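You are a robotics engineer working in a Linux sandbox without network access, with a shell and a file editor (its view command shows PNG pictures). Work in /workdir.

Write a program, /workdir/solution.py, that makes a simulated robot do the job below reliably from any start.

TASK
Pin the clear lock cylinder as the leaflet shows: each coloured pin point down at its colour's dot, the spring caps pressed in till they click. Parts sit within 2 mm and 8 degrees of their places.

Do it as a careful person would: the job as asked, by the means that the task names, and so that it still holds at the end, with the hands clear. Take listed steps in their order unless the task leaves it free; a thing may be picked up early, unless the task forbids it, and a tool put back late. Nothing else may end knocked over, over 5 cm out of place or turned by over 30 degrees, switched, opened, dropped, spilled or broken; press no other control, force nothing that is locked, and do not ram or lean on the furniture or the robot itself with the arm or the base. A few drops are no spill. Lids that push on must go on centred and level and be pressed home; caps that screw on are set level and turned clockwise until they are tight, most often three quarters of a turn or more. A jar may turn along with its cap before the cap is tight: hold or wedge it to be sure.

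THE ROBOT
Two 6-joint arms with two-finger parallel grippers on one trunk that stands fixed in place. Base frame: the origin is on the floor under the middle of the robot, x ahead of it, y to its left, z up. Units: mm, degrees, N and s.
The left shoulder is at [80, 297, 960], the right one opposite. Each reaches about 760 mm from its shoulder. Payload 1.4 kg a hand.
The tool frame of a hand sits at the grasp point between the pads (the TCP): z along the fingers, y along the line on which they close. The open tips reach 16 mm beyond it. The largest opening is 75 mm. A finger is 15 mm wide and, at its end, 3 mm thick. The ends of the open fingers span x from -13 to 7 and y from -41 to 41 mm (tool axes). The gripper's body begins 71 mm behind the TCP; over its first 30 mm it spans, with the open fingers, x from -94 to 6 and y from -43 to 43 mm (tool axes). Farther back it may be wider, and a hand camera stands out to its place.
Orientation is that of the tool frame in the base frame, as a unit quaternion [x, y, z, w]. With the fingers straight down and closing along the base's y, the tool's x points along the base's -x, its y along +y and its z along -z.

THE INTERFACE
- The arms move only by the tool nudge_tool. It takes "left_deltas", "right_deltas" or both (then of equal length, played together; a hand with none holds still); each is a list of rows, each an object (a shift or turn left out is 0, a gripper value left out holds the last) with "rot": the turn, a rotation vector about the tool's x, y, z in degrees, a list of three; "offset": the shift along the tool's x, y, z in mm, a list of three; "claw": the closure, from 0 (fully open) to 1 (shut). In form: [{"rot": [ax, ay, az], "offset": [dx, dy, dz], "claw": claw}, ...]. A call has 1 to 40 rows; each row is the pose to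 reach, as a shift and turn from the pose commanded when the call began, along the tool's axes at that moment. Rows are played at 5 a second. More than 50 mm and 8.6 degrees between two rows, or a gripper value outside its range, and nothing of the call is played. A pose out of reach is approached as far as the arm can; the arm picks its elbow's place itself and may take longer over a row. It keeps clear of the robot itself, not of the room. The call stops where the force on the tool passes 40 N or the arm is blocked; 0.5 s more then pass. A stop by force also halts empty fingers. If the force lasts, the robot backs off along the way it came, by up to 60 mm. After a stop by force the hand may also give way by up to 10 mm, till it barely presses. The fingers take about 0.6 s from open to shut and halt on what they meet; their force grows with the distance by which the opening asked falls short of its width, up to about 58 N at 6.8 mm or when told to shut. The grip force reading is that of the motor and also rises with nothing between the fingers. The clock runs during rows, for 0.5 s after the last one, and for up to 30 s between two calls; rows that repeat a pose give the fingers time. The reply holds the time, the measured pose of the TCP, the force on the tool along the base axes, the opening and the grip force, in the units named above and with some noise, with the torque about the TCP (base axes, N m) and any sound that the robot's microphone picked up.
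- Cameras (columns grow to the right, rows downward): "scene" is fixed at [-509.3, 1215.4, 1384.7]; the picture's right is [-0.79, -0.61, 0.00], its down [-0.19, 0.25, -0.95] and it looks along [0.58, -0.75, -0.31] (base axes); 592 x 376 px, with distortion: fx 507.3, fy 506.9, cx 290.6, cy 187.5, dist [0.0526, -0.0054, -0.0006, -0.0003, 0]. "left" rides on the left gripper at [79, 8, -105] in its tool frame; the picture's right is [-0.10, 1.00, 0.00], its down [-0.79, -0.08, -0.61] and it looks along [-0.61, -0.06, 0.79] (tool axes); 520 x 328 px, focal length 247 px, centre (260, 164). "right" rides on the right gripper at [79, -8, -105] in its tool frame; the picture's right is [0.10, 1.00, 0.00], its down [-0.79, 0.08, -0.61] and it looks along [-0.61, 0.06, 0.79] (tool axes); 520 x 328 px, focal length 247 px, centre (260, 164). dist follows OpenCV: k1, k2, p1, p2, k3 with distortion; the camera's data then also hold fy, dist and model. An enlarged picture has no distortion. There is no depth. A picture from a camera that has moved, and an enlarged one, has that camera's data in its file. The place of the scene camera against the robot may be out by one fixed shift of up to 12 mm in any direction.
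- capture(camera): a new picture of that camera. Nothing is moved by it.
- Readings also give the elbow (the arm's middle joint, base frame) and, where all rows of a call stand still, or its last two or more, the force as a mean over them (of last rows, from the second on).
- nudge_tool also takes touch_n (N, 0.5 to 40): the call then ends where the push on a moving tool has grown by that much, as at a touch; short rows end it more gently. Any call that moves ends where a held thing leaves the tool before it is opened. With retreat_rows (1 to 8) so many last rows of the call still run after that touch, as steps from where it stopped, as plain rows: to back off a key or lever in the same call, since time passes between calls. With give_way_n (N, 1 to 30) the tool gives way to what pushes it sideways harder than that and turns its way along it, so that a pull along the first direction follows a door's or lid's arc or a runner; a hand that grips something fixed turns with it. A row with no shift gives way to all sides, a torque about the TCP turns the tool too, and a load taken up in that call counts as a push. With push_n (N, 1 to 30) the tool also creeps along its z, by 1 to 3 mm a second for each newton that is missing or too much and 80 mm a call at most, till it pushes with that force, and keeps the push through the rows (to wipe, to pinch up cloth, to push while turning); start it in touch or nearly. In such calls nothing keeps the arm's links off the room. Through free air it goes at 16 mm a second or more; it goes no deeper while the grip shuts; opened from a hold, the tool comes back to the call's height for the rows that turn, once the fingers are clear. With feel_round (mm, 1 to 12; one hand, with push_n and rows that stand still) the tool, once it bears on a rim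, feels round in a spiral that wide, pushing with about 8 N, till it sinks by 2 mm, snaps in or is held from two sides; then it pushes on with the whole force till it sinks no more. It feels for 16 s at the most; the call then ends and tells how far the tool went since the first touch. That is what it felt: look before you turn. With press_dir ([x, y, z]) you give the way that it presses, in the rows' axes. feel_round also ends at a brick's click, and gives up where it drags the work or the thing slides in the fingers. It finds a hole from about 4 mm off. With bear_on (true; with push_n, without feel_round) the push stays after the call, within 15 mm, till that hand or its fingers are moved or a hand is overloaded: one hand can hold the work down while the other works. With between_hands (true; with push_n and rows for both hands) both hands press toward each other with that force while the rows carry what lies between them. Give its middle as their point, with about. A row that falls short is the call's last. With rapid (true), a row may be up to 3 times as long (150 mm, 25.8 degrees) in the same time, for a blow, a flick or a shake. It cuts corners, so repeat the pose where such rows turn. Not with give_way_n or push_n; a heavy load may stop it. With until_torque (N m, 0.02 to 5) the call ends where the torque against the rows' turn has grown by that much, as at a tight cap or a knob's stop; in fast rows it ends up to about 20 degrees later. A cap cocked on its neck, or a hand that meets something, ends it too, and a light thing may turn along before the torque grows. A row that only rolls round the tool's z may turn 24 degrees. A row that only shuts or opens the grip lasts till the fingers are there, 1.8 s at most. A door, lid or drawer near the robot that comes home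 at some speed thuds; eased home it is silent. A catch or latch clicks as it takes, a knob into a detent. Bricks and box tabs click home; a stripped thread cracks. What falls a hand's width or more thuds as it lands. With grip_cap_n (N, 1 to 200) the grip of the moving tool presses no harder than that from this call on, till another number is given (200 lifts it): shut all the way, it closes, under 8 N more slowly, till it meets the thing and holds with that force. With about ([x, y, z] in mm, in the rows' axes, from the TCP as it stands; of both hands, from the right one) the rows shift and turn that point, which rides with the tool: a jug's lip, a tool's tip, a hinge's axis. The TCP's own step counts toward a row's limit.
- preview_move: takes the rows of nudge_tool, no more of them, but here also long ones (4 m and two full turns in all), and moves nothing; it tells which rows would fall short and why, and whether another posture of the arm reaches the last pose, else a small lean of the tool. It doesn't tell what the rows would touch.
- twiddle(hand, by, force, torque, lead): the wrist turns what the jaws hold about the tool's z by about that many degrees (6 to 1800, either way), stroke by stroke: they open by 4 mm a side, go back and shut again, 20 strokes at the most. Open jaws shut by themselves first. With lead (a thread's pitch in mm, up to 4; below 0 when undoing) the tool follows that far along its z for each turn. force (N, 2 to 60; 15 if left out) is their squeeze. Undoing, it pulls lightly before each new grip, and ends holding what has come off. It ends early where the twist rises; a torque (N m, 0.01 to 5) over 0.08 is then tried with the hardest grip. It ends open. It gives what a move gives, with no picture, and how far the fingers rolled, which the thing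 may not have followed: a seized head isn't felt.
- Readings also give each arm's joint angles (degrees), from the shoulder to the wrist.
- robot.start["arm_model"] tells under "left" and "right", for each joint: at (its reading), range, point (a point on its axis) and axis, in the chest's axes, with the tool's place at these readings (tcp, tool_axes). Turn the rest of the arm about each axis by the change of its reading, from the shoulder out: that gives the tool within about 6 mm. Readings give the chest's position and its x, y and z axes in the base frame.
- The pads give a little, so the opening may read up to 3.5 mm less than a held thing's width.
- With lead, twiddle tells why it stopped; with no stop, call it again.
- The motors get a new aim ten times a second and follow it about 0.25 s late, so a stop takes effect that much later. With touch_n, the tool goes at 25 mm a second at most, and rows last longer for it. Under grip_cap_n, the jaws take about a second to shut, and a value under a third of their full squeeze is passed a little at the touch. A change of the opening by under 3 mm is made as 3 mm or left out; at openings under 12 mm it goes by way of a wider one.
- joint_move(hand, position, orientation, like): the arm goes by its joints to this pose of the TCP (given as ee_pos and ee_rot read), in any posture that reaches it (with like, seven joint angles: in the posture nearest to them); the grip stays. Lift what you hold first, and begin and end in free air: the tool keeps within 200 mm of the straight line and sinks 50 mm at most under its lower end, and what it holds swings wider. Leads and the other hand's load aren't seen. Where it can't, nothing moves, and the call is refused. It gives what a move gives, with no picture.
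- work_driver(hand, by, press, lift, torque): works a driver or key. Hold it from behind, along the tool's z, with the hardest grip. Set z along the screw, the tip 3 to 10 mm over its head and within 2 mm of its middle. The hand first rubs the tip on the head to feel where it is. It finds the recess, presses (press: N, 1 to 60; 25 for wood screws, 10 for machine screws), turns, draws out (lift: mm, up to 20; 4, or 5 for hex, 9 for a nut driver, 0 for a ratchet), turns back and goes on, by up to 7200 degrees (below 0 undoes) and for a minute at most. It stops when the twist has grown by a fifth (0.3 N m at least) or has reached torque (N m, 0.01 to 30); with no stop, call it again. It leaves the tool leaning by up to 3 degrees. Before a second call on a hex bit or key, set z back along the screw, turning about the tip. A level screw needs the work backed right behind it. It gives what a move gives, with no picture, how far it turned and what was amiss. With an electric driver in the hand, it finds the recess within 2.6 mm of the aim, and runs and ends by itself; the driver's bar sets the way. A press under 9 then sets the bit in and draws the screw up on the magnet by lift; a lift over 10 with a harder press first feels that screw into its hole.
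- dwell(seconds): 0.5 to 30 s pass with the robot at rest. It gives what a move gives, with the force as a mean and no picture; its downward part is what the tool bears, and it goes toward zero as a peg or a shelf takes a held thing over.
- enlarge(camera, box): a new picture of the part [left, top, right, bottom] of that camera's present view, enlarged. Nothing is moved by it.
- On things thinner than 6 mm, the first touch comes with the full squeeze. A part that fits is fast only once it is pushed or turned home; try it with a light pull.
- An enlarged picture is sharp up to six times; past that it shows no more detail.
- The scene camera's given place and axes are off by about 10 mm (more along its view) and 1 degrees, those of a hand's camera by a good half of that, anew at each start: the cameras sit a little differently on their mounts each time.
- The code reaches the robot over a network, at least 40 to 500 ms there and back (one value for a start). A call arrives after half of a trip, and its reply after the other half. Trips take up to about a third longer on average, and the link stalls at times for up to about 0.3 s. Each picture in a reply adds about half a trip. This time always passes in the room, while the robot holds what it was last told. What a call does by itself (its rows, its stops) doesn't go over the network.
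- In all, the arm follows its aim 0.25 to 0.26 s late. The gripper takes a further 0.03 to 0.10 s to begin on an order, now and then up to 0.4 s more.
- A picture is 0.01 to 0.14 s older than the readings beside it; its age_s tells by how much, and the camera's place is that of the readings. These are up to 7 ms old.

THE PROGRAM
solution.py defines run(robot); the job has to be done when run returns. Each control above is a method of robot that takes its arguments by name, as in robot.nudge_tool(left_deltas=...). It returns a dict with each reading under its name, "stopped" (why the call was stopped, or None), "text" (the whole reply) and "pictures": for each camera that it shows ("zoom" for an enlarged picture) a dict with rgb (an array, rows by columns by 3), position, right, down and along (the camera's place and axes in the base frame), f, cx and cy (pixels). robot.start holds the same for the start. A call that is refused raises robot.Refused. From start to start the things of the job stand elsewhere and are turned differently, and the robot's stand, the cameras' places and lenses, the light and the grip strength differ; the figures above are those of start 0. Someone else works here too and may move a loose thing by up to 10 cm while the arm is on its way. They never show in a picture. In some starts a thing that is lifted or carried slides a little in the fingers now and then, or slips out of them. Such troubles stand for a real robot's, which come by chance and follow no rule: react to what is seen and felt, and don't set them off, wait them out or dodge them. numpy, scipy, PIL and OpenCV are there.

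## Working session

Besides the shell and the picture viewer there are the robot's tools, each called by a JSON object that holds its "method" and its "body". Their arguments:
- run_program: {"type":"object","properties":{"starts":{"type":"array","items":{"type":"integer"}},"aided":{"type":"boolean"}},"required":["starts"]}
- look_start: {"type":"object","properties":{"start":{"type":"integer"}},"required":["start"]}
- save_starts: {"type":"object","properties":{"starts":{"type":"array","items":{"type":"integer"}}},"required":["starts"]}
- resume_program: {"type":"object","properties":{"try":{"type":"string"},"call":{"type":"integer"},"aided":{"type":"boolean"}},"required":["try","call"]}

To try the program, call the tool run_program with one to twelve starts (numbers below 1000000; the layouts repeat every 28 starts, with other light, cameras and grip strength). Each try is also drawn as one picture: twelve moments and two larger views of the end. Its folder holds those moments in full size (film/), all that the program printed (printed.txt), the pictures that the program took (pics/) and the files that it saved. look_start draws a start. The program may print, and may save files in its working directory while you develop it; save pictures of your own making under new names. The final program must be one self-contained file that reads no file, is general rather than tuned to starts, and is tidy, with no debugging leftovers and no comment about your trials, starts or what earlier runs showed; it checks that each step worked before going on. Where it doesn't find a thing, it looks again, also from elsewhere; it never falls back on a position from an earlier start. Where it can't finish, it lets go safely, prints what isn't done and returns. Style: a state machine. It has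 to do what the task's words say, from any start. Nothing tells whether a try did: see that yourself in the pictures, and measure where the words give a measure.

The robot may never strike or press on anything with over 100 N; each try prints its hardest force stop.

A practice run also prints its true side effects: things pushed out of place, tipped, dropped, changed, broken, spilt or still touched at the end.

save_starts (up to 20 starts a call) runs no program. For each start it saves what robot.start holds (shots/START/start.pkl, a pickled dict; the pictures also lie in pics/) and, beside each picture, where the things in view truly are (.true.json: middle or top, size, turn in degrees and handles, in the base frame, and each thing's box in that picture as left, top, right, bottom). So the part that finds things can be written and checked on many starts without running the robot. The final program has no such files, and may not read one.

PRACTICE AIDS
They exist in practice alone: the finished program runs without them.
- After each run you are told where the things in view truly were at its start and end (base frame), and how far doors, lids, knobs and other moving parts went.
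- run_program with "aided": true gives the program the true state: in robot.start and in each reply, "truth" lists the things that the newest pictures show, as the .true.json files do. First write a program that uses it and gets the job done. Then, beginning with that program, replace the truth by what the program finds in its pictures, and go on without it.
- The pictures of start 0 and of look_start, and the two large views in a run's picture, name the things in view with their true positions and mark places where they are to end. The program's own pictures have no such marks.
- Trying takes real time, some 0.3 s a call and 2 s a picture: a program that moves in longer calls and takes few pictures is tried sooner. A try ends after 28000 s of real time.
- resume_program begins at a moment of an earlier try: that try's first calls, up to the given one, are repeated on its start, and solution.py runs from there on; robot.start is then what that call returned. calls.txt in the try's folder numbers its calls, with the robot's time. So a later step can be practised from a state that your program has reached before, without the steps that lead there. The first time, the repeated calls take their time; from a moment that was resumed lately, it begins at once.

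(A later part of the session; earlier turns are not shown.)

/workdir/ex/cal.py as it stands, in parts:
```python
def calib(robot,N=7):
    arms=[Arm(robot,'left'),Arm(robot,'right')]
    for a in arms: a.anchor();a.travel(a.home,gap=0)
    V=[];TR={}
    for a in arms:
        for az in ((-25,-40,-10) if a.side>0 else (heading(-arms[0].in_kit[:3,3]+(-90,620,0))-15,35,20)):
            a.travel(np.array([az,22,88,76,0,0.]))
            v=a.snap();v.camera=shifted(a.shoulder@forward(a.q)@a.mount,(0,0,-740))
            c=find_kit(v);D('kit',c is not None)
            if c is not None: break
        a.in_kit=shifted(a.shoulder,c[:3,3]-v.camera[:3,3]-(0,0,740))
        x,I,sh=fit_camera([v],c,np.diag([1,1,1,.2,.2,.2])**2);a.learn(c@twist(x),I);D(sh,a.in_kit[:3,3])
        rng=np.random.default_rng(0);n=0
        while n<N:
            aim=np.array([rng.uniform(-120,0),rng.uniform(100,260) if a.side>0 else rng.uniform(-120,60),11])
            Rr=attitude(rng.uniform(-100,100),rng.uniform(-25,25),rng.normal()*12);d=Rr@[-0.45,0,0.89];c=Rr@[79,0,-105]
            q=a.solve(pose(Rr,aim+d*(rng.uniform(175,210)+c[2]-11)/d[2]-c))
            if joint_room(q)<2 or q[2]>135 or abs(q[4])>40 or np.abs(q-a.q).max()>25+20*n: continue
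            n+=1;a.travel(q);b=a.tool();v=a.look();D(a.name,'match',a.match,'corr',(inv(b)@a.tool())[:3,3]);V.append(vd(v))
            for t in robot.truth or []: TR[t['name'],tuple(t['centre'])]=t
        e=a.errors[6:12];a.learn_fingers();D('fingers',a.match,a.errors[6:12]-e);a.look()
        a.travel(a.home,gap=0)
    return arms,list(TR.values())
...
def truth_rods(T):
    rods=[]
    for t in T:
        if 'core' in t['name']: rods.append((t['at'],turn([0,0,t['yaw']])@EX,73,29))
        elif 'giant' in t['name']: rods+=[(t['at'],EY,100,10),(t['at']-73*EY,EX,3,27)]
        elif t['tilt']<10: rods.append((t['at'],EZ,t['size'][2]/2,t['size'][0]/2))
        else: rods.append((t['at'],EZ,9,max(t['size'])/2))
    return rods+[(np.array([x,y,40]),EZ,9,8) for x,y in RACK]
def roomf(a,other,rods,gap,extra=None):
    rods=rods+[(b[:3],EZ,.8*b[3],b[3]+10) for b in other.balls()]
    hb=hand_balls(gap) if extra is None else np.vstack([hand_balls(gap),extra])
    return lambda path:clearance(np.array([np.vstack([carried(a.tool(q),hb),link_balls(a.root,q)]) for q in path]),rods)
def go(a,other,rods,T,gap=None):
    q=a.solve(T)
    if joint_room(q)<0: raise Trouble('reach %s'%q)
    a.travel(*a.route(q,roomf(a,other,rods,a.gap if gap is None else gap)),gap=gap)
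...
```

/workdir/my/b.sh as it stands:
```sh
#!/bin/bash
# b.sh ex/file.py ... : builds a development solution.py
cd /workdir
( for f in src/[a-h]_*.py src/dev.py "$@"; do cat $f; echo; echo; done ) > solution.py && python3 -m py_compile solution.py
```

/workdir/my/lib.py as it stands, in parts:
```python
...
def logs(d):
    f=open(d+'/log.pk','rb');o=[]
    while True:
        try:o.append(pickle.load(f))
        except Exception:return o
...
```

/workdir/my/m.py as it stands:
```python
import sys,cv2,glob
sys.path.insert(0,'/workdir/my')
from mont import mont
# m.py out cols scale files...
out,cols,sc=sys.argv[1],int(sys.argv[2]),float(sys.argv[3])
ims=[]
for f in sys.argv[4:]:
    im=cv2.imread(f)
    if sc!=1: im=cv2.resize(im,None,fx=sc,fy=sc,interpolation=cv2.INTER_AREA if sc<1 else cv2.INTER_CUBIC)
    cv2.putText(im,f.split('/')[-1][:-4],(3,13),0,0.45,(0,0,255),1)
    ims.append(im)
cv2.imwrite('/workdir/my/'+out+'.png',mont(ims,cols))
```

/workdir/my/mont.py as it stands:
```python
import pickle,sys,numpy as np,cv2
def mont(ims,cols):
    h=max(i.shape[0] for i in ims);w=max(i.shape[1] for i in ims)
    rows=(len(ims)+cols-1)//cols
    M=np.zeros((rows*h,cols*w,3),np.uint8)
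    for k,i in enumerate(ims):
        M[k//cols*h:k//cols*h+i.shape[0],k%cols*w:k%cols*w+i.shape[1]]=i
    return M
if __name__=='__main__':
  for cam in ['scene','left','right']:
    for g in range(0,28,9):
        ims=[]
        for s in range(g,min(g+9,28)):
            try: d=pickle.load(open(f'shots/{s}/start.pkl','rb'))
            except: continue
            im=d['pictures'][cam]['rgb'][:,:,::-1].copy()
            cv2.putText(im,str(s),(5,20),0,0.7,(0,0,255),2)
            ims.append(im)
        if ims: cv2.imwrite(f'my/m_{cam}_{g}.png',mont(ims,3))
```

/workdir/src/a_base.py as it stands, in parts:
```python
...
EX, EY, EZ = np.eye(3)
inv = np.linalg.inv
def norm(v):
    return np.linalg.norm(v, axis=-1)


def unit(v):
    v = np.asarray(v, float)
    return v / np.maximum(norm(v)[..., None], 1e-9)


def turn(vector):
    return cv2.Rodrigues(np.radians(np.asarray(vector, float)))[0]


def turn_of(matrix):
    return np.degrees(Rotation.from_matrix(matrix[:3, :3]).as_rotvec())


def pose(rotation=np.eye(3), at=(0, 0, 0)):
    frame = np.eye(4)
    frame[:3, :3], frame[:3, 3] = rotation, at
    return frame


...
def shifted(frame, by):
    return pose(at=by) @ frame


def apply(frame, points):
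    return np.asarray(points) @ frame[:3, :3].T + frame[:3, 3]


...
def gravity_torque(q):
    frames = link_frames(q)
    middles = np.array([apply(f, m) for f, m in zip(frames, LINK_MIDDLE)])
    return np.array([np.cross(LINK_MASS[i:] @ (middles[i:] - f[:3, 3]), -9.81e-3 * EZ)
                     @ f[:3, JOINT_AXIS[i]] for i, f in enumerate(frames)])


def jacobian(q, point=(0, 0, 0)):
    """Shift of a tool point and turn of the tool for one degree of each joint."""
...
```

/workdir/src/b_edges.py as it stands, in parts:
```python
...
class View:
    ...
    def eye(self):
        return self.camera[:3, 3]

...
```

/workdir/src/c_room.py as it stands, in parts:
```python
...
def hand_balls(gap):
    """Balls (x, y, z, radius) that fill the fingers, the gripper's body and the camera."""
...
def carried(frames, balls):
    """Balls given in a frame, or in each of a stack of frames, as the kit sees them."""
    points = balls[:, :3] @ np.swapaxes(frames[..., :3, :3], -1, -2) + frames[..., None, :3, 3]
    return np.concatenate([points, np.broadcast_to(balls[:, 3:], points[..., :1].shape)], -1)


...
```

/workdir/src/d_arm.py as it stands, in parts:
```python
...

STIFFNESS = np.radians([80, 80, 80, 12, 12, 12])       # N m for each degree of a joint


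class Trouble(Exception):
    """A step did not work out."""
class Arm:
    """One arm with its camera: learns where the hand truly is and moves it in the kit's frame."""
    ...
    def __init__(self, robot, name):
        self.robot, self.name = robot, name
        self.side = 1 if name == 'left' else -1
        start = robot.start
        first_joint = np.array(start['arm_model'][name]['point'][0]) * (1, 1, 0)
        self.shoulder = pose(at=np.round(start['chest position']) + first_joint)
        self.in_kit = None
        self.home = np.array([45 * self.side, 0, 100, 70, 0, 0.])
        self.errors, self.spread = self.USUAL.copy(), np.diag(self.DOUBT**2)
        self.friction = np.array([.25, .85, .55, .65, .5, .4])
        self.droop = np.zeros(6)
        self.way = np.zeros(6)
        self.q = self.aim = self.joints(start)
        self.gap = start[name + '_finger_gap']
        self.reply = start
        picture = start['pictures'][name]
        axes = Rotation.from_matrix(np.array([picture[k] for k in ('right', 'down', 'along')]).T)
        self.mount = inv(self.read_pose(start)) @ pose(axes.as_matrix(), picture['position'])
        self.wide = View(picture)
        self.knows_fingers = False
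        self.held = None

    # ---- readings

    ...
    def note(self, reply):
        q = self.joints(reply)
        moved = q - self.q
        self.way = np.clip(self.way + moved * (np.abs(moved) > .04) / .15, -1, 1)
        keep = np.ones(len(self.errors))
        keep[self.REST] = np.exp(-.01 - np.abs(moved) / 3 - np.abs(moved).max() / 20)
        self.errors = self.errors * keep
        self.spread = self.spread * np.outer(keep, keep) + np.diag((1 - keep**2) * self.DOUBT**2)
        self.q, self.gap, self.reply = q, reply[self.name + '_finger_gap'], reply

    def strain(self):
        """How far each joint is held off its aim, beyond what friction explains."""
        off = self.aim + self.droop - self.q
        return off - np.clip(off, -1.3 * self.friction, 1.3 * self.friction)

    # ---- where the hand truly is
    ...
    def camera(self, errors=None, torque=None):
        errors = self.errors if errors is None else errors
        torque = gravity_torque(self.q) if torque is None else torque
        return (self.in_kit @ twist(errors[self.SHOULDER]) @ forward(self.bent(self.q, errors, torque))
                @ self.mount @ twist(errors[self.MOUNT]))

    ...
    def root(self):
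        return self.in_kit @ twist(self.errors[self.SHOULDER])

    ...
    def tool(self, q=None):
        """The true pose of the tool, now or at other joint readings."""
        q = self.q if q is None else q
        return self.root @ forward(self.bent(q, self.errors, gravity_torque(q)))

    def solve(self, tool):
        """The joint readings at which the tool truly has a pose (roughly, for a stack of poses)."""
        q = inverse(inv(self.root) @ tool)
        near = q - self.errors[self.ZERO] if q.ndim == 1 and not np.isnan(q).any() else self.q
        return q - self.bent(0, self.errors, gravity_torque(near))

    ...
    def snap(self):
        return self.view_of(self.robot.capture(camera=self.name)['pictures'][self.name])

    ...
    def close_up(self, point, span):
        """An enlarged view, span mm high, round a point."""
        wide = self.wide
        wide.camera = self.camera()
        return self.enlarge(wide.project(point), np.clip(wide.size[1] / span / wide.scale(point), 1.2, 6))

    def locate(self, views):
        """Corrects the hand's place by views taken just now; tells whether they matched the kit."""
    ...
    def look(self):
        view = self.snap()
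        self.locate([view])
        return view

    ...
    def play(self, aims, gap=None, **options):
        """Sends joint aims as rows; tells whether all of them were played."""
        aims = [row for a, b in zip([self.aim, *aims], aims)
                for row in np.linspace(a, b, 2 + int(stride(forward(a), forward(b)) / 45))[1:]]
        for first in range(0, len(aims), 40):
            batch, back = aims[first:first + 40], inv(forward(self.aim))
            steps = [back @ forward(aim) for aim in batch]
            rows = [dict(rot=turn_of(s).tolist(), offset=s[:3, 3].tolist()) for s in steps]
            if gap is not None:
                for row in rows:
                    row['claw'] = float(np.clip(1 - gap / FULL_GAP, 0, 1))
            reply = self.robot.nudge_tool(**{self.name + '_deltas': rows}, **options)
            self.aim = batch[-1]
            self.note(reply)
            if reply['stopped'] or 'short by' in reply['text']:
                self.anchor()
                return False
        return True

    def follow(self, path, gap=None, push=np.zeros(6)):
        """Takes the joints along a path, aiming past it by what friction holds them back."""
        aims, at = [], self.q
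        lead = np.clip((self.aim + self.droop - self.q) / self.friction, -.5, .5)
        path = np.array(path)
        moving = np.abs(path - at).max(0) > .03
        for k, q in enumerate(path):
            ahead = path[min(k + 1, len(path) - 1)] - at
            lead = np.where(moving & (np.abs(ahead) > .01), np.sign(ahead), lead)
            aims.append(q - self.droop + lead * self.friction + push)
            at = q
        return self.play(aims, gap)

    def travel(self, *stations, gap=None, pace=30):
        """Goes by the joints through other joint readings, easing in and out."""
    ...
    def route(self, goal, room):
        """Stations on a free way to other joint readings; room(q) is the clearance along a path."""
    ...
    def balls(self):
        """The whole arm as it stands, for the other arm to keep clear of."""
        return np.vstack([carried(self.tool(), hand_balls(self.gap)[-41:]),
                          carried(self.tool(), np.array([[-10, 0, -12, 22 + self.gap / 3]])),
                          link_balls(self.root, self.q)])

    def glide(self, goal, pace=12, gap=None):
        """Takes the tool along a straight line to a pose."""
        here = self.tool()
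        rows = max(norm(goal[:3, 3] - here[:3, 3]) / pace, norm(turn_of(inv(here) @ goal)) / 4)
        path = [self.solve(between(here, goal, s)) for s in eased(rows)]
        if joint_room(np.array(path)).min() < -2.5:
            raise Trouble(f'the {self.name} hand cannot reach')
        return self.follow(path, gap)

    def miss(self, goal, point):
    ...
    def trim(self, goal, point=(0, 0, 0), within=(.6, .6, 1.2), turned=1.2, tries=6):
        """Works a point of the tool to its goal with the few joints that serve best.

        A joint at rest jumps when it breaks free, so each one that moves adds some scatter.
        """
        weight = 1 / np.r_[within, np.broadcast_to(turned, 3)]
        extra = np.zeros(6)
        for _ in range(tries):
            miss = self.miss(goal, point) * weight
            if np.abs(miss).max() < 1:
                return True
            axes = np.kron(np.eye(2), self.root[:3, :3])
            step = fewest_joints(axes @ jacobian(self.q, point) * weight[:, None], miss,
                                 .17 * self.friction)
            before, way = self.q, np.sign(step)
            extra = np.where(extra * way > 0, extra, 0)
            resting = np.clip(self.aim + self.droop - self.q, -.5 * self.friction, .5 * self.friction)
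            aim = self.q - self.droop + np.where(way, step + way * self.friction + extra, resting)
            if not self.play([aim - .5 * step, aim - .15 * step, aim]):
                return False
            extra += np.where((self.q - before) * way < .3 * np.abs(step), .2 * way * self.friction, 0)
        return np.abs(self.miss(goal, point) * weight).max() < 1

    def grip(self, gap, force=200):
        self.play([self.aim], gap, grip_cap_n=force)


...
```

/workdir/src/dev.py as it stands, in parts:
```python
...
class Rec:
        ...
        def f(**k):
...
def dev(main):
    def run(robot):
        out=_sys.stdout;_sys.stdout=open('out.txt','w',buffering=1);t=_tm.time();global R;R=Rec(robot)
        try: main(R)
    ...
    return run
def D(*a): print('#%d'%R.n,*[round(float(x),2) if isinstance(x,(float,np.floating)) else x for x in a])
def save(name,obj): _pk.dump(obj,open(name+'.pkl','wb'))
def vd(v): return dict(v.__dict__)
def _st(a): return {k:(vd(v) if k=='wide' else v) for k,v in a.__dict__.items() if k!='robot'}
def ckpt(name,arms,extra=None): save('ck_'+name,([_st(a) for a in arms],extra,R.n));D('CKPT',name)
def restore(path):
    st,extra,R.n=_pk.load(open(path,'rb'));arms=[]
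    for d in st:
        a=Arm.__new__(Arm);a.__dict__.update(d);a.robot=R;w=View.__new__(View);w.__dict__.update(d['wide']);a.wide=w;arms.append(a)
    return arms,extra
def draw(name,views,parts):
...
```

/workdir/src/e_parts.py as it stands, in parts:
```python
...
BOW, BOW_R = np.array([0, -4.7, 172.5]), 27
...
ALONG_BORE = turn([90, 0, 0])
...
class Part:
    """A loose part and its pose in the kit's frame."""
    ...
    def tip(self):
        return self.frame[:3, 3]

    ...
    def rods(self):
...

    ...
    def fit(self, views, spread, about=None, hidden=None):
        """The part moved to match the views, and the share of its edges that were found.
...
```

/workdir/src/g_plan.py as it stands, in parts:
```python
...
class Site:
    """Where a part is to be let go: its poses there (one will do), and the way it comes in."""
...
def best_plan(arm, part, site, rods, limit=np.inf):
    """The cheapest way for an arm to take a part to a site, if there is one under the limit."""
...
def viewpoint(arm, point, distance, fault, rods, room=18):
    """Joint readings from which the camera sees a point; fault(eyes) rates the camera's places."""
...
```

View /workdir/my/a.png

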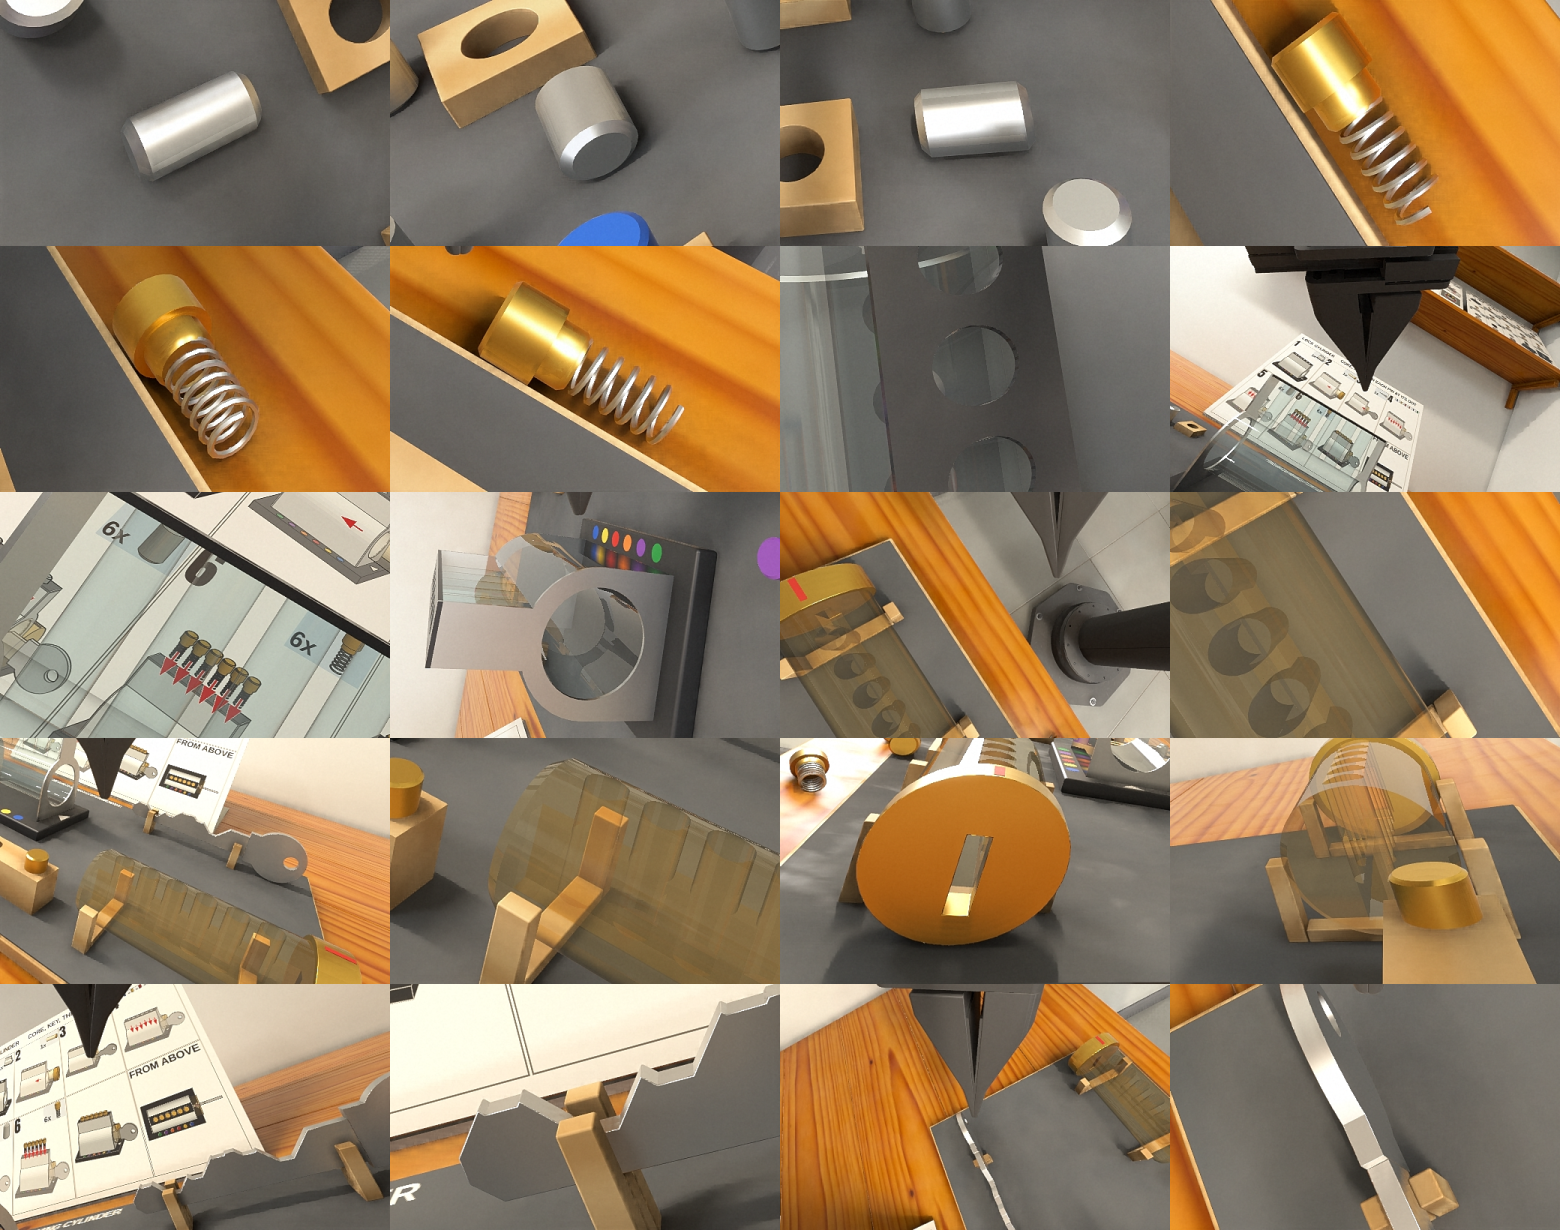

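```bash
cd /workdir && python3 - <<'E'
import re
s=open('src/d_arm.py').read()
s=s.replace("""        self.friction = np.array([.25, .85, .55, .65, .5, .4])
        self.droop = np.zeros(6)
""","")
s=s.replace("""STIFFNESS = np.radians([80, 80, 80, 12, 12, 12])       # N m for each degree of a joint
""","""STIFFNESS = np.radians([80, 80, 80, 12, 12, 12])       # N m for each degree of a joint
FRICTION = np.array([.26, .28, .4, .5, .5, .42])       # degrees by which a joint trails its aim
WEIGHT = dict(core=3., key=.9)
""")
s=s.replace('''        off = self.aim + self.droop - self.q
        return off - np.clip(off, -1.3 * self.friction, 1.3 * self.friction)
''','''        return self.lag - np.clip(self.lag, -1.3 * self.friction, 1.3 * self.friction)

    def give(self, q, point, force):
        """How far the joints yield to a force (N, in the kit's axes) on a point of the tool."""
        return np.degrees(force @ self.root[:3, :3] @ jacobian(q, point)[:3]) / 1000 / STIFFNESS

    def droop(self, q):
        if self.held is None or self.held.small:
            return np.zeros(6)
        return self.give(q, self.held.middle, -WEIGHT[self.held.kind] * EZ)
''')
s=s.replace("""        self.q, self.gap, self.reply = q, reply[self.name + '_finger_gap'], reply
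""","""        self.q, self.gap, self.reply = q, reply[self.name + '_finger_gap'], reply
        self.friction = FRICTION + (0, .07, 0, 0, 0, 0) * np.abs(gravity_torque(q))
        self.lag = self.aim + self.droop(q) - q
""")
s=s.replace("""        self.way = np.zeros(6)
""","""        self.way, self.lag, self.friction = np.zeros(6), np.zeros(6), FRICTION
""")
s=s.replace("lead = np.clip((self.aim + self.droop - self.q) / self.friction, -.5, .5)","lead = np.clip(self.lag / self.friction, -.5, .5)")
s=s.replace("aims.append(q - self.droop + lead","aims.append(q - self.droop(q) + lead")
s=s.replace("resting = np.clip(self.aim + self.droop - self.q,","resting = np.clip(self.lag,")
s=s.replace("aim = self.q - self.droop + np.where","aim = self.q - self.droop(self.q) + np.where")
s=s.replace('''    def glide(self, goal, pace=12, gap=None):''','''    def glide(self, goal, pace=12, gap=None, push=np.zeros(6)):''')
s=s.replace("        return self.follow(path, gap)\n","        return self.follow(path, gap, push)\n")
s=s.replace('''    def grip(self, gap, force=200):''','''    def lean(self, rest, point, forces):
        """From the aim rest, leans a point of the tool on what it touches with each force in turn."""
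        return self.play([rest + self.give(self.q, point, force) for force in forces])

    def grip(self, gap, force=200):''')
s+='''


def stirring(push, first, last, turns=1):
    """Forces that keep up a push while a sideways force, growing from first to last, goes round."""
    u = unit(np.cross(push, (1, .1, .1)))
    share = np.linspace(0, 1, 10 * turns + 1)[:, None]
    a = 2 * np.pi * turns * share
    round_about = (first + (last - first) * share) * (np.cos(a) * u + np.sin(a) * np.cross(unit(push), u))
    return [*(push + round_about), push]
'''
open('src/d_arm.py','w').write(s)
s=open('src/dev.py').read()
s=s.replace("a.wide=w;arms.append(a)","a.wide=w;a.__dict__.pop('droop',None);a.held=None if d['held'] is None else Part(*d['held']);a.note(a.reply);arms.append(a)")
s=s.replace("(vd(v) if k=='wide' else v)","(vd(v) if k=='wide' else (v.kind,v.frame) if k=='held' and v else v)")
open('src/dev.py','w').write(s)
E
cat > ex/h.py <<'E'
def inhand(a): return Part(a.held.kind,a.tool()@a.held.frame)
def measure(a,S,spans,about=None,keep=True,look=True):
    if look: a.look()
    part=inhand(a)
    vs=[x.close_up(apply(part.frame,(0,0,z)),s) for x,z,s in spans]
    if len(vs)>1:
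        p,sh=part.fit([v for v,s in zip(vs,spans) if s[0] is a],np.diag(S)**2,about);D('  own only',sh,p.tip,ang(p.frame,p))
    p,sh=part.fit(vs,np.diag(S)**2,about);d=inv(part.frame)@p.frame
    D('measure',p.kind,a.match,sh,'shift',d[:3,3],turn_of(d),'tip',p.tip,ang(p.frame,p));draw(p.kind,vs,[p])
    if keep: a.held=Part(p.kind,inv(a.tool())@p.frame)
    return p
def ang(f,p): return np.degrees(f[:2,2]) if p.small else turn_of(f[:3,:3]@ALONG_BORE.T)
def st(a,txt=''):
    p=inhand(a);D(txt,'tip',p.tip,ang(p.frame,p),'lag',a.lag,a.reply[a.name+'_ft_force'],a.gap)
def settle(a):
    k=np.arange(14)[:,None];a.play(list(a.q-a.droop(a.q)+a.friction*2.2*(1-k/13)*np.where(k//2%2,1,-1)))
E
cat > ex/e4.py <<'E'
@dev
def run(robot):
    arms,T=restore('/workdir/runs/013_start20/ck_cal.pkl');L,a=arms
    small=truth_rods([t for t in T if 'core' not in t['name'] and 'giant' not in t['name']])
    core=Part('core',pose(ALONG_BORE,(-105,-131,40.2)));key=Part('key',pose(ALONG_BORE,(82,-82,44.8)))
    seat=pose(ALONG_BORE,(-5,104.8,59.6));rods=small+key.rods()
    pl=best_plan(a,core,Site([seat],-140*EY),rods);D(pl.cost,pl.grip.cost,a.solve(pl.pick),a.solve(pl.put),pl.pick[:3,2])
    go(a,L,rods+core.rods(),shifted(pl.pick,45*EZ),72);a.look()
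    vs=[a.close_up(apply(core.frame,120*EZ),110)];core,sh=core.fit(vs,np.eye(6));D(sh,core.tip);draw('pre',vs,[core])
    G=core.frame@pl.grip.frame;a.glide(G,6);a.trim(G,within=(1,1,1.5));a.grip(0);a.held=Part('core',inv(a.tool())@core.frame);st(a,'gripped')
    a.glide(shifted(G,45*EZ),6);st(a,'lifted');settle(a);st(a,'settled');D(a.droop(a.q))
    H=shifted(seat,-142*EY)
    a.glide(shifted(H,25*EZ)@inv(a.held.frame));a.glide(H@inv(a.held.frame));st(a,'hover');settle(a);st(a,'settled');D(a.droop(a.q))
    P=np.array([-5,-45,60.]);rr=rods+[(b[:3],EZ,b[3],b[3]+20) for b in a.balls()]+[(b[:3],EZ,b[3],b[3]+50) for b in carried(pl.put,hand_balls(60)[-24:])]
    L.travel(*L.route(viewpoint(L,P,300,lambda e:60*norm(unit(P-e)-unit([1,-.5,-.5])),rr),roomf(L,a,rods,0)));L.locate([L.snap(),L.close_up((-5,0,60),150)]);D(L.match,L.camera()[:3,3])
    measure(a,[1,1,1,1.5,1,1.5],[(a,120,100),(a,10,80),(L,30,90)],140*EZ)
    hold=a.held.frame;tip=hold[:3,3]
    a.trim(shifted(seat,-134*EY)@inv(hold),tip,(.6,1.5,.6),.7);st(a,'trimmed')
    ckpt('core',arms,T)
    a.glide(shifted(seat,-126*EY)@inv(hold),3);st(a,'touch')
    rest=a.aim
    for r in (1,2,3):
        if inhand(a).tip[1]>-21: break
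        a.lean(rest,tip,stirring(2.5*EY,r-1,r));st(a,'stir')
    for k in range(16):
        y=inhand(a).tip[1]
        a.glide(shifted(seat,min(y+15-104.8,3)*EY)@inv(hold),5,push=a.give(a.q,tip,2*EY));st(a,'in')
        if inhand(a).tip[1]<y+4:
            a.lean(a.aim,tip,stirring(3*EY,2,2));st(a,'stir')
            if y>102: break
    a.glide(a.tool(),5);st(a,'relax')
    core=measure(a,[1,1,1,1.5,1,1.5],[(a,140,70),(L,130,90)],140*EZ)
    a.held=None;a.grip(70);a.glide(shifted(a.tool(),(0,-30,15)))
    a.held=Part('core',inv(a.tool())@core.frame)
    core=measure(a,[1,1,1,.3,.3,1.5],[(a,140,70),(L,130,90)],140*EZ);a.held=None
    ckpt('key',arms,(T,core.frame))
E
my/b.sh ex/cal.py ex/h.py ex/e4.py; sed -n 46,52p runs/013_start20/calls.txt | cut -c1-150
```

```text
46 82.6 s enlarge
47 83.2 s capture
48 87.8 s nudge_tool
49 95.0 s nudge_tool
50 95.3 s capture
51 95.8 s enlarge
52 99.0 s nudge_tool
```

{"method": "resume_program", "body": {"try": "013_start20", "call": 48, "aided": true}}

```text
start 20: the program ran to its end; ended at 170 s after 44 calls; force stops 0; side effects: none; picture: runs/017_start20/film.png
truly, at the start (base frame, mm): cylinder core middle [495.0, -304.0, 780.0], turned -90.0 degrees; giant key middle [682.0, -281.0, 780.0], turned -90.0 degrees; green key pin middle [442.0, 73.0, 763.0], turned 161.0 degrees; driver pin middle [578.0, 166.0, 761.0], turned -173.0 degrees; purple key pin middle [540.0, 85.0, 768.0], turned -90.0 degrees; driver pin middle [591.0, 135.0, 757.0], turned -92.0 degrees; orange key pin middle [538.0, 287.0, 754.0], turned 27.0 degrees; driver pin middle [593.0, 100.0, 761.0], turned 133.0 degrees; red key pin middle [476.0, 271.0, 750.0], turned 102.0 degrees; driver pin middle [632.0,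 161.0, 761.0], turned 92.0 degrees; yellow key pin middle [444.0, 135.0, 762.0], turned -165.0 degrees; driver pin middle [683.0, 140.0, 761.0], turned -90.0 degrees; blue key pin middle [540.0, 140.0, 766.0], turned -90.0 degrees; driver pin middle [673.0, 112.0, 761.0], turned -103.0 degrees; spring cap middle [431.0, 3.0, 747.0], turned 160.0 degrees; spring cap middle [478.0, -24.0, 771.0], turned -90.0 degrees
truly, at the end (base frame, mm): cylinder core middle [595.0, -71.0, 798.0], turned -90.0 degrees; giant key middle [682.0, -281.0, 780.0], turned -90.0 degrees; green key pin middle [442.0, 73.0, 763.0], turned 161.0 degrees; driver pin middle [578.0, 166.0, 761.0], turned -173.0 degrees; purple key pin middle [540.0, 85.0, 768.0], turned -90.0 degrees; driver pin middle [591.0, 135.0, 757.0], turned -92.0 degrees; orange key pin middle [538.0, 287.0, 754.0], turned 27.0 degrees; driver pin middle [593.0, 100.0, 761.0], turned 133.0 degrees; red key pin middle [476.0, 271.0, 750.0], turned 102.0 degrees; driver pin middle [632.0, 161.0, 761.0], turned 92.0 degrees; yellow key pin middle [444.0, 135.0, 762.0], turned -165.0 degrees; driver pin middle [683.0, 140.0, 761.0], turned -90.0 degrees; blue key pin middle [540.0, 140.0, 766.0], turned -90.0 degrees; driver pin middle [673.0, 112.0, 761.0], turned -103.0 degrees; spring cap middle [431.0, 3.0, 747.0], turned 160.0 degrees; spring cap middle [478.0, -24.0, 771.0], turned -90.0 degrees
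```

```bash
cd /workdir; cat runs/017_start20/out.txt; ls runs/017_start20; tail -3 runs/017_start20/calls.txt; python3 my/m.py a 1 1 runs/017_start20/d_*core.jpg
```

```text
#48 17.85 4.15 [ -12.84   42.91   91.76   42.08   21.25 -105.86] [ 15.75  65.39  44.36  56.33  17.46 -75.73] [ 0.13  0.34 -0.93]
#51 0.83 [-105.17 -130.97   40.01]
#56 gripped tip [-105.17 -130.97   40.01] [ 0.   -0.05 -0.02] lag [-0.18  0.42  0.02  0.48 -0.15 -0.09] [-0.8, 0.4, 0.6] 55.1
#57 lifted tip [-105.68 -129.95   81.66] [ 0.25  0.19 -0.36] lag [-0.13 -1.64 -0.12  0.18  0.29  0.15] [-0.3, 1.0, -4.6] 55.1
#58 settled tip [-106.2  -130.58   79.55] [ 0.06  0.39 -0.38] lag [-0.06 -0.27 -0.06  0.09  0.32 -0.  ] [2.1, -0.7, -3.3] 55.1
#58 [ 0.    0.87  0.52  0.15 -1.31 -0.06]
#60 hover tip [ -3.93 -36.92  58.43] [-0.05  0.17  0.03] lag [ 0.21  0.49  1.46 -0.99  0.48 -0.33] [1.0, -0.7, -1.9] 55.1
#61 settled tip [ -4.89 -37.33  58.06] [-0.23  0.37 -0.03] lag [ 0.13  0.17 -0.12 -0.21  0.27 -0.09] [3.3, 0.2, -2.9] 55.1
#61 [ 0.01  1.11  0.62  0.54 -1.25 -0.06]
#64 0.56 [-265.13   84.2   176.74]
#68   own only 0.84 [ -4.66 -36.85  55.65] [-0.89  0.43 -0.49]
#68 measure core 0.56 0.69 shift [ 1.5  -0.3   0.24] [-0.51 -0.6   0.27] tip [ -4.51 -36.95  56.13] [-0.73  0.34 -0.53]
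#74 trimmed tip [ -4.93 -28.71  61.79] [0.2  0.09 0.18] lag [-0.24  0.09 -0.13  0.08 -0.    0.41] [-0.4, 0.9, -3.8] 55.1
#74 CKPT core
#75 touch tip [ -4.25 -24.87  60.06] [ 0.08  0.33 -0.36] lag [ 0.33 -1.52  1.1  -1.15 -0.5   0.49] [3.8, -0.8, -2.7] 55.1
#76 stir tip [ -5.13 -12.81  60.71] [ 0.77 -0.35  0.2 ] lag [ 0.17 -0.83 -0.51  0.76  0.81 -0.18] [1.5, -0.7, -4.2] 55.1
#77 in tip [-5.3   9.8  62.25] [ 1.05 -0.12  0.13] lag [ 0.5   1.2  -0.75  1.05  0.12 -0.11] [-1.4, -0.6, -2.5] 55.1
#78 in tip [-5.   33.88 62.87] [ 1.29 -0.1   0.22] lag [ 0.45  0.99 -0.25  0.81 -0.1  -0.15] [-2.7, -0.1, -3.1] 55.1
#79 in tip [-5.07 56.8  63.19] [ 1.32 -0.37  0.39] lag [ 0.58  1.22 -0.66  1.1  -0.17  0.15] [-3.7, -1.6, -2.7] 55.1
#80 in tip [-4.68 80.34 63.47] [ 1.57 -0.29  0.31] lag [ 0.61  1.03 -0.43  0.96 -0.43  0.03] [-2.9, -1.1, -2.9] 55.1
#81 in tip [ -4.62 102.43  63.44] [ 1.52 -0.41  0.2 ] lag [ 0.73  1.43 -1.17  1.44 -0.33  0.05] [-3.9, -1.9, -3.3] 55.1
#82 in tip [ -3.18 103.18  63.1 ] [ 1.23  0.35 -0.2 ] lag [ 1.86  1.03 -0.3  -0.32 -0.43  0.89] [-5.3, -5.3, -1.5] 55.1
#83 stir tip [ -2.89 103.63  61.61] [ 0.45  0.13 -0.17] lag [ 2.65  0.8   0.01 -1.41  2.6   0.84] [4.3, -7.2, 1.4] 55.1
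#84 relax tip [ -4.96 105.29  60.88] [0.39 0.25 0.14] lag [ 0.42  0.68 -0.18 -0.32  0.39  0.4 ] [-2.5, 0.1, -3.0] 55.1
#87   own only 0.86 [ -3.82 102.31  60.69] [ 0.38  0.44 -0.1 ]
#87 measure core 0.68 0.59 shift [ 0.   -1.   -0.23] [-0.3  -0.03 -0.08] tip [ -3.59 102.55  59.81] [ 0.06  0.42 -0.2 ]
#92   own only 0.83 [ -4.4  103.05  58.88] [ 0.24  0.26 -0.06]
#92 measure core 0.68 0.61 shift [ 0.14 -2.09  1.78] [ 0.03 -0.08  0.06] tip [ -4.35 103.09  58.71] [ 0.18  0.26 -0.08]
#92 CKPT key
calls 92 real 90 cpu 2
calls.txt
ck_core.pkl
ck_key.pkl
d_051_pre.jpg
d_068_core.jpg
d_087_core.jpg
d_092_core.jpg
film
film.png
log.pk
out.txt
pics
printed.txt
solution.py
90 169.1 s capture
91 169.6 s enlarge
92 170.1 s enlarge
```

View /workdir/my/a.png

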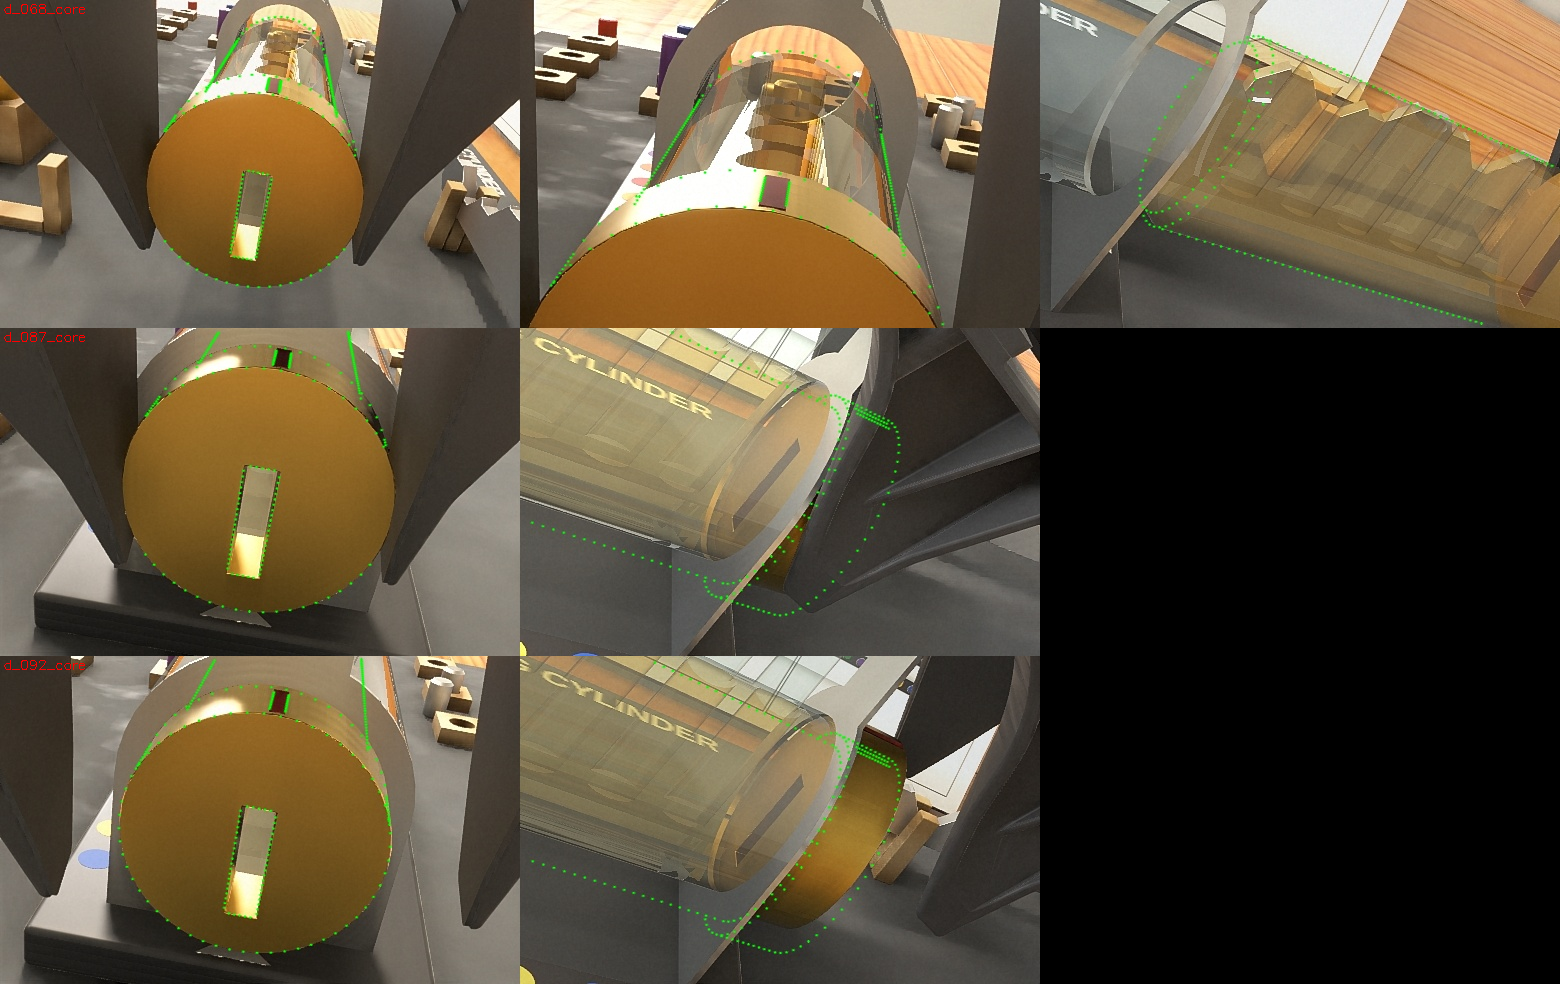

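```bash
cd /workdir && cat > my/t.py <<'E'
exec(open('/workdir/my/lib.py').read())
for i,(n,k,r) in enumerate(logs('runs/017_start20')):
    if 'left_ee_pos' in r and i>10: print(i+48,n,list(k)[:1],r['left_ee_pos'],r['left_joint angles'])
E
python3 my/t.py
```

```text
59 nudge_tool ['right_deltas'] [247.9, 489.8, 994.9] [-45.2, -0.5, 0.0, 100.8, 69.9, 90.2, 0.0]
60 nudge_tool ['right_deltas'] [247.9, 489.7, 994.9] [-45.2, -0.5, 0.0, 100.8, 69.9, 90.2, 0.0]
61 nudge_tool ['right_deltas'] [247.8, 489.7, 994.9] [-45.2, -0.5, 0.0, 100.8, 69.9, 90.2, 0.0]
62 nudge_tool ['left_deltas'] [436.7, -103.0, 938.5] [38.2, 28.1, 0.0, 109.7, -26.4, 69.0, 35.6]
69 nudge_tool ['right_deltas'] [436.2, -103.3, 937.6] [38.3, 28.1, 0.0, 109.7, -26.4, 69.0, 35.6]
70 nudge_tool ['right_deltas'] [436.2, -103.3, 937.2] [38.3, 28.2, 0.0, 109.7, -26.4, 69.0, 35.6]
71 nudge_tool ['right_deltas'] [436.1, -103.3, 937.1] [38.3, 28.2, 0.0, 109.7, -26.4, 69.0, 35.6]
72 nudge_tool ['right_deltas'] [436.1, -103.0, 936.9] [38.3, 28.2, 0.0, 109.8, -26.4, 69.0, 35.6]
73 nudge_tool ['right_deltas'] [436.0, -103.1, 936.7] [38.3, 28.2, 0.0, 109.8, -26.4, 69.0, 35.6]
74 nudge_tool ['right_deltas'] [435.9, -103.1, 936.6] [38.3, 28.2, 0.0, 109.8, -26.4, 69.0, 35.6]
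75 nudge_tool ['right_deltas'] [435.8, -103.1, 936.4] [38.3, 28.2, 0.0, 109.8, -26.4, 69.0, 35.6]
76 nudge_tool ['right_deltas'] [435.5, -103.3, 936.0] [38.3, 28.2, 0.0, 109.8, -26.4, 69.0, 35.6]
77 nudge_tool ['right_deltas'] [435.4, -103.3, 935.8] [38.3, 28.2, 0.0, 109.8, -26.4, 69.0, 35.6]
78 nudge_tool ['right_deltas'] [435.3, -103.4, 935.6] [38.3, 28.2, 0.0, 109.8, -26.4, 69.0, 35.6]
79 nudge_tool ['right_deltas'] [435.2, -103.4, 935.5] [38.3, 28.3, 0.0, 109.8, -26.4, 69.0, 35.6]
80 nudge_tool ['right_deltas'] [435.1, -103.3, 935.7] [38.4, 28.3, 0.0, 109.9, -26.4, 69.0, 35.6]
81 nudge_tool ['right_deltas'] [435.0, -103.4, 935.6] [38.4, 28.3, 0.0, 109.9, -26.4, 69.0, 35.6]
82 nudge_tool ['right_deltas'] [435.0, -103.4, 935.5] [38.4, 28.3, 0.0, 109.9, -26.5, 69.0, 35.6]
83 nudge_tool ['right_deltas'] [434.8, -103.4, 935.2] [38.4, 28.3, 0.0, 109.9, -26.5, 69.0, 35.6]
84 nudge_tool ['right_deltas'] [434.8, -103.4, 935.0] [38.4, 28.3, 0.0, 109.9, -26.5, 69.0, 35.6]
88 nudge_tool ['right_deltas'] [434.7, -103.4, 934.9] [38.4, 28.3, 0.0, 109.9, -26.5, 69.0, 35.7]
89 nudge_tool ['right_deltas'] [434.6, -103.5, 934.7] [38.4, 28.3, 0.0, 109.9, -26.5, 68.9, 35.7]
```

```bash
cd /workdir && python3 - <<'E'
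s=open('src/d_arm.py').read()
s=s.replace("""            self.note(reply)
            if reply['stopped']""","""            self.note(reply)
            self.other.note(reply)
            if reply['stopped']""")
s=s.replace("        self.held = None\n","        self.held = None\n        self.other = None\n")
s=s.replace("np.exp(-.01 - np.abs(moved) / 3","np.exp(-.003 - np.abs(moved) / 3")
open('src/d_arm.py','w').write(s)
s=open('src/dev.py').read()
s=s.replace("if k!='robot'}","if k not in('robot','other')}").replace("    return arms,extra","    arms[0].other,arms[1].other=arms[::-1]\n    return arms,extra")
open('src/dev.py','w').write(s)
s=open('ex/cal.py').read()
s=s.replace("Arm(robot,'right')]\n","Arm(robot,'right')];arms[0].other,arms[1].other=arms[::-1]\n")
open('ex/cal.py','w').write(s)
E
cat > ex/e5.py <<'E'
@dev
def run(robot):
    arms,(T,cf)=restore('/workdir/runs/017_start20/ck_key.pkl');L,a=arms
    small=truth_rods([t for t in T if 'core' not in t['name'] and 'giant' not in t['name']])
    core=Part('core',pose(ALONG_BORE,(-5,103,59)));key=Part('key',pose(ALONG_BORE,(82,-82,44.8)))
    seat=core.frame@pose(at=6*EZ);rods=small+core.rods()
    pl=best_plan(a,key,Site([seat],-150*EY),rods);D(pl.cost,pl.grip.cost,pl.grip.width,a.solve(pl.pick),a.solve(pl.put),pl.pick[:3,2])
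    P=np.array([-5,-35,60.]);rr=rods+[(b[:3],EZ,b[3],b[3]+20) for b in a.balls()]+[(b[:3],EZ,b[3],b[3]+50) for b in carried(pl.put,hand_balls(60)[-24:])]
    L.travel(*L.route(viewpoint(L,P,300,lambda e:100*norm(unit(P-e)-unit([1,.1,-.5])),rr),roomf(L,a,rods,0)));L.locate([L.snap(),L.close_up((-5,0,60),150)]);D(L.match,L.camera()[:3,3])
    v=L.close_up(P,80);p,sh=core.fit([v],np.diag([.3,.5,2,.1,.1,1])**2);D(sh,p.tip);draw('side',[v],[p]);save('side',vd(v))
    L.travel(*L.route(L.home,roomf(L,a,rods,0)))
    go(a,L,rods+key.rods(),shifted(pl.pick,45*EZ),75);a.look()
    vs=[a.close_up(apply(key.frame,170*EZ),90),a.close_up(apply(key.frame,60*EZ),100)];key,sh=key.fit(vs,np.eye(6));D(sh,key.tip,ang(key.frame,key));draw('pre',vs,[key])
    G=key.frame@pl.grip.frame;a.glide(G,6);a.trim(G,within=(1,1,1));a.held=Part('key',inv(a.tool())@key.frame);a.grip(0);st(a,'gripped')
    a.glide(shifted(G,45*EZ),6);st(a,'lifted');settle(a);st(a,'settled');D(a.droop(a.q))
    S=[1.5,1.5,1.5,3,3,3]
    measure(a,S,[(a,170,90),(a,40,90)],BOW)
    H=shifted(seat,-152*EY)
    a.glide(shifted(H,25*EZ)@inv(a.held.frame));a.glide(H@inv(a.held.frame));st(a,'hover');settle(a);st(a,'settled');D(a.droop(a.q))
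    measure(a,S,[(a,170,90),(a,40,90)],BOW)
    ckpt('keyh',arms,T)
E
my/b.sh ex/cal.py ex/h.py ex/e5.py
```

```text
(no output)
```

{"method": "resume_program", "body": {"try": "017_start20", "call": 92, "aided": true}}

```text
start 20: the program ran to its end; ended at 170 s after 0 calls; force stops 0; side effects: none; picture: runs/018_start20/film.png
truly, at the start (base frame, mm): cylinder core middle [495.0, -304.0, 780.0], turned -90.0 degrees; giant key middle [682.0, -281.0, 780.0], turned -90.0 degrees; green key pin middle [442.0, 73.0, 763.0], turned 161.0 degrees; driver pin middle [578.0, 166.0, 761.0], turned -173.0 degrees; purple key pin middle [540.0, 85.0, 768.0], turned -90.0 degrees; driver pin middle [591.0, 135.0, 757.0], turned -92.0 degrees; orange key pin middle [538.0, 287.0, 754.0], turned 27.0 degrees; driver pin middle [593.0, 100.0, 761.0], turned 133.0 degrees; red key pin middle [476.0, 271.0, 750.0], turned 102.0 degrees; driver pin middle [632.0, 161.0, 761.0], turned 92.0 degrees; yellow key pin middle [444.0, 135.0, 762.0], turned -165.0 degrees; driver pin middle [683.0, 140.0, 761.0], turned -90.0 degrees; blue key pin middle [540.0, 140.0, 766.0], turned -90.0 degrees; driver pin middle [673.0, 112.0, 761.0], turned -103.0 degrees; spring cap middle [431.0, 3.0, 747.0], turned 160.0 degrees; spring cap middle [478.0, -24.0, 771.0], turned -90.0 degrees
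truly, at the end (base frame, mm): cylinder core middle [595.0, -71.0, 798.0], turned -90.0 degrees; giant key middle [682.0, -281.0, 780.0], turned -90.0 degrees; green key pin middle [442.0, 73.0, 763.0], turned 161.0 degrees; driver pin middle [578.0, 166.0, 761.0], turned -173.0 degrees; purple key pin middle [540.0, 85.0, 768.0], turned -90.0 degrees; driver pin middle [591.0, 135.0, 757.0], turned -92.0 degrees; orange key pin middle [538.0, 287.0, 754.0], turned 27.0 degrees; driver pin middle [593.0, 100.0, 761.0], turned 133.0 degrees; red key pin middle [476.0, 271.0, 750.0], turned 102.0 degrees; driver pin middle [632.0, 161.0, 761.0], turned 92.0 degrees; yellow key pin middle [444.0, 135.0, 762.0], turned -165.0 degrees; driver pin middle [683.0, 140.0, 761.0], turned -90.0 degrees; blue key pin middle [540.0, 140.0, 766.0], turned -90.0 degrees; driver pin middle [673.0, 112.0, 761.0], turned -103.0 degrees; spring cap middle [431.0, 3.0, 747.0], turned 160.0 degrees; spring cap middle [478.0, -24.0, 771.0], turned -90.0 degrees
CRASH ~~~^^^
  File "solution.py", line 1372, in run
    pl=best_plan(a,key,Site([seat],-150*EY),rods);D(pl.cost,pl.grip.cost,pl.grip.width,a.solve(pl.pick),a.solve(pl.put),pl.pick[:3,2])
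                                                    ^^^^^^^
AttributeError: 'NoneType' object has no attribute 'cost'
```

```bash
cd /workdir && cat runs/018_start20/out.txt; python3 my/m.py a 1 1 runs/018_start20/d_*.jpg
```

```text
Traceback (most recent call last):
  File "solution.py", line 1267, in run
    try: main(R)
         ~~~~^^^
  File "solution.py", line 1372, in run
    pl=best_plan(a,key,Site([seat],-150*EY),rods);D(pl.cost,pl.grip.cost,pl.grip.width,a.solve(pl.pick),a.solve(pl.put),pl.pick[:3,2])
                                                    ^^^^^^^
AttributeError: 'NoneType' object has no attribute 'cost'
calls 92 real 0 cpu 0[ WARN:0@0.012] global loadsave.cpp:275 findDecoder imread_('runs/018_start20/d_*.jpg'): can't open/read file: check file path/integrity
Traceback (most recent call last):
  File "/workdir/my/m.py", line 12, in <module>
    cv2.imwrite('/workdir/my/'+out+'.png',mont(ims,cols))
                                          ~~~~^^^^^^^^^^
  File "/workdir/my/mont.py", line 3, in mont
    h=max(i.shape[0] for i in ims);w=max(i.shape[1] for i in ims)
  File "/workdir/my/mont.py", line 3, in <genexpr>
    h=max(i.shape[0] for i in ims);w=max(i.shape[1] for i in ims)
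          ^^^^^^^
AttributeError: 'NoneType' object has no attribute 'shape'
```

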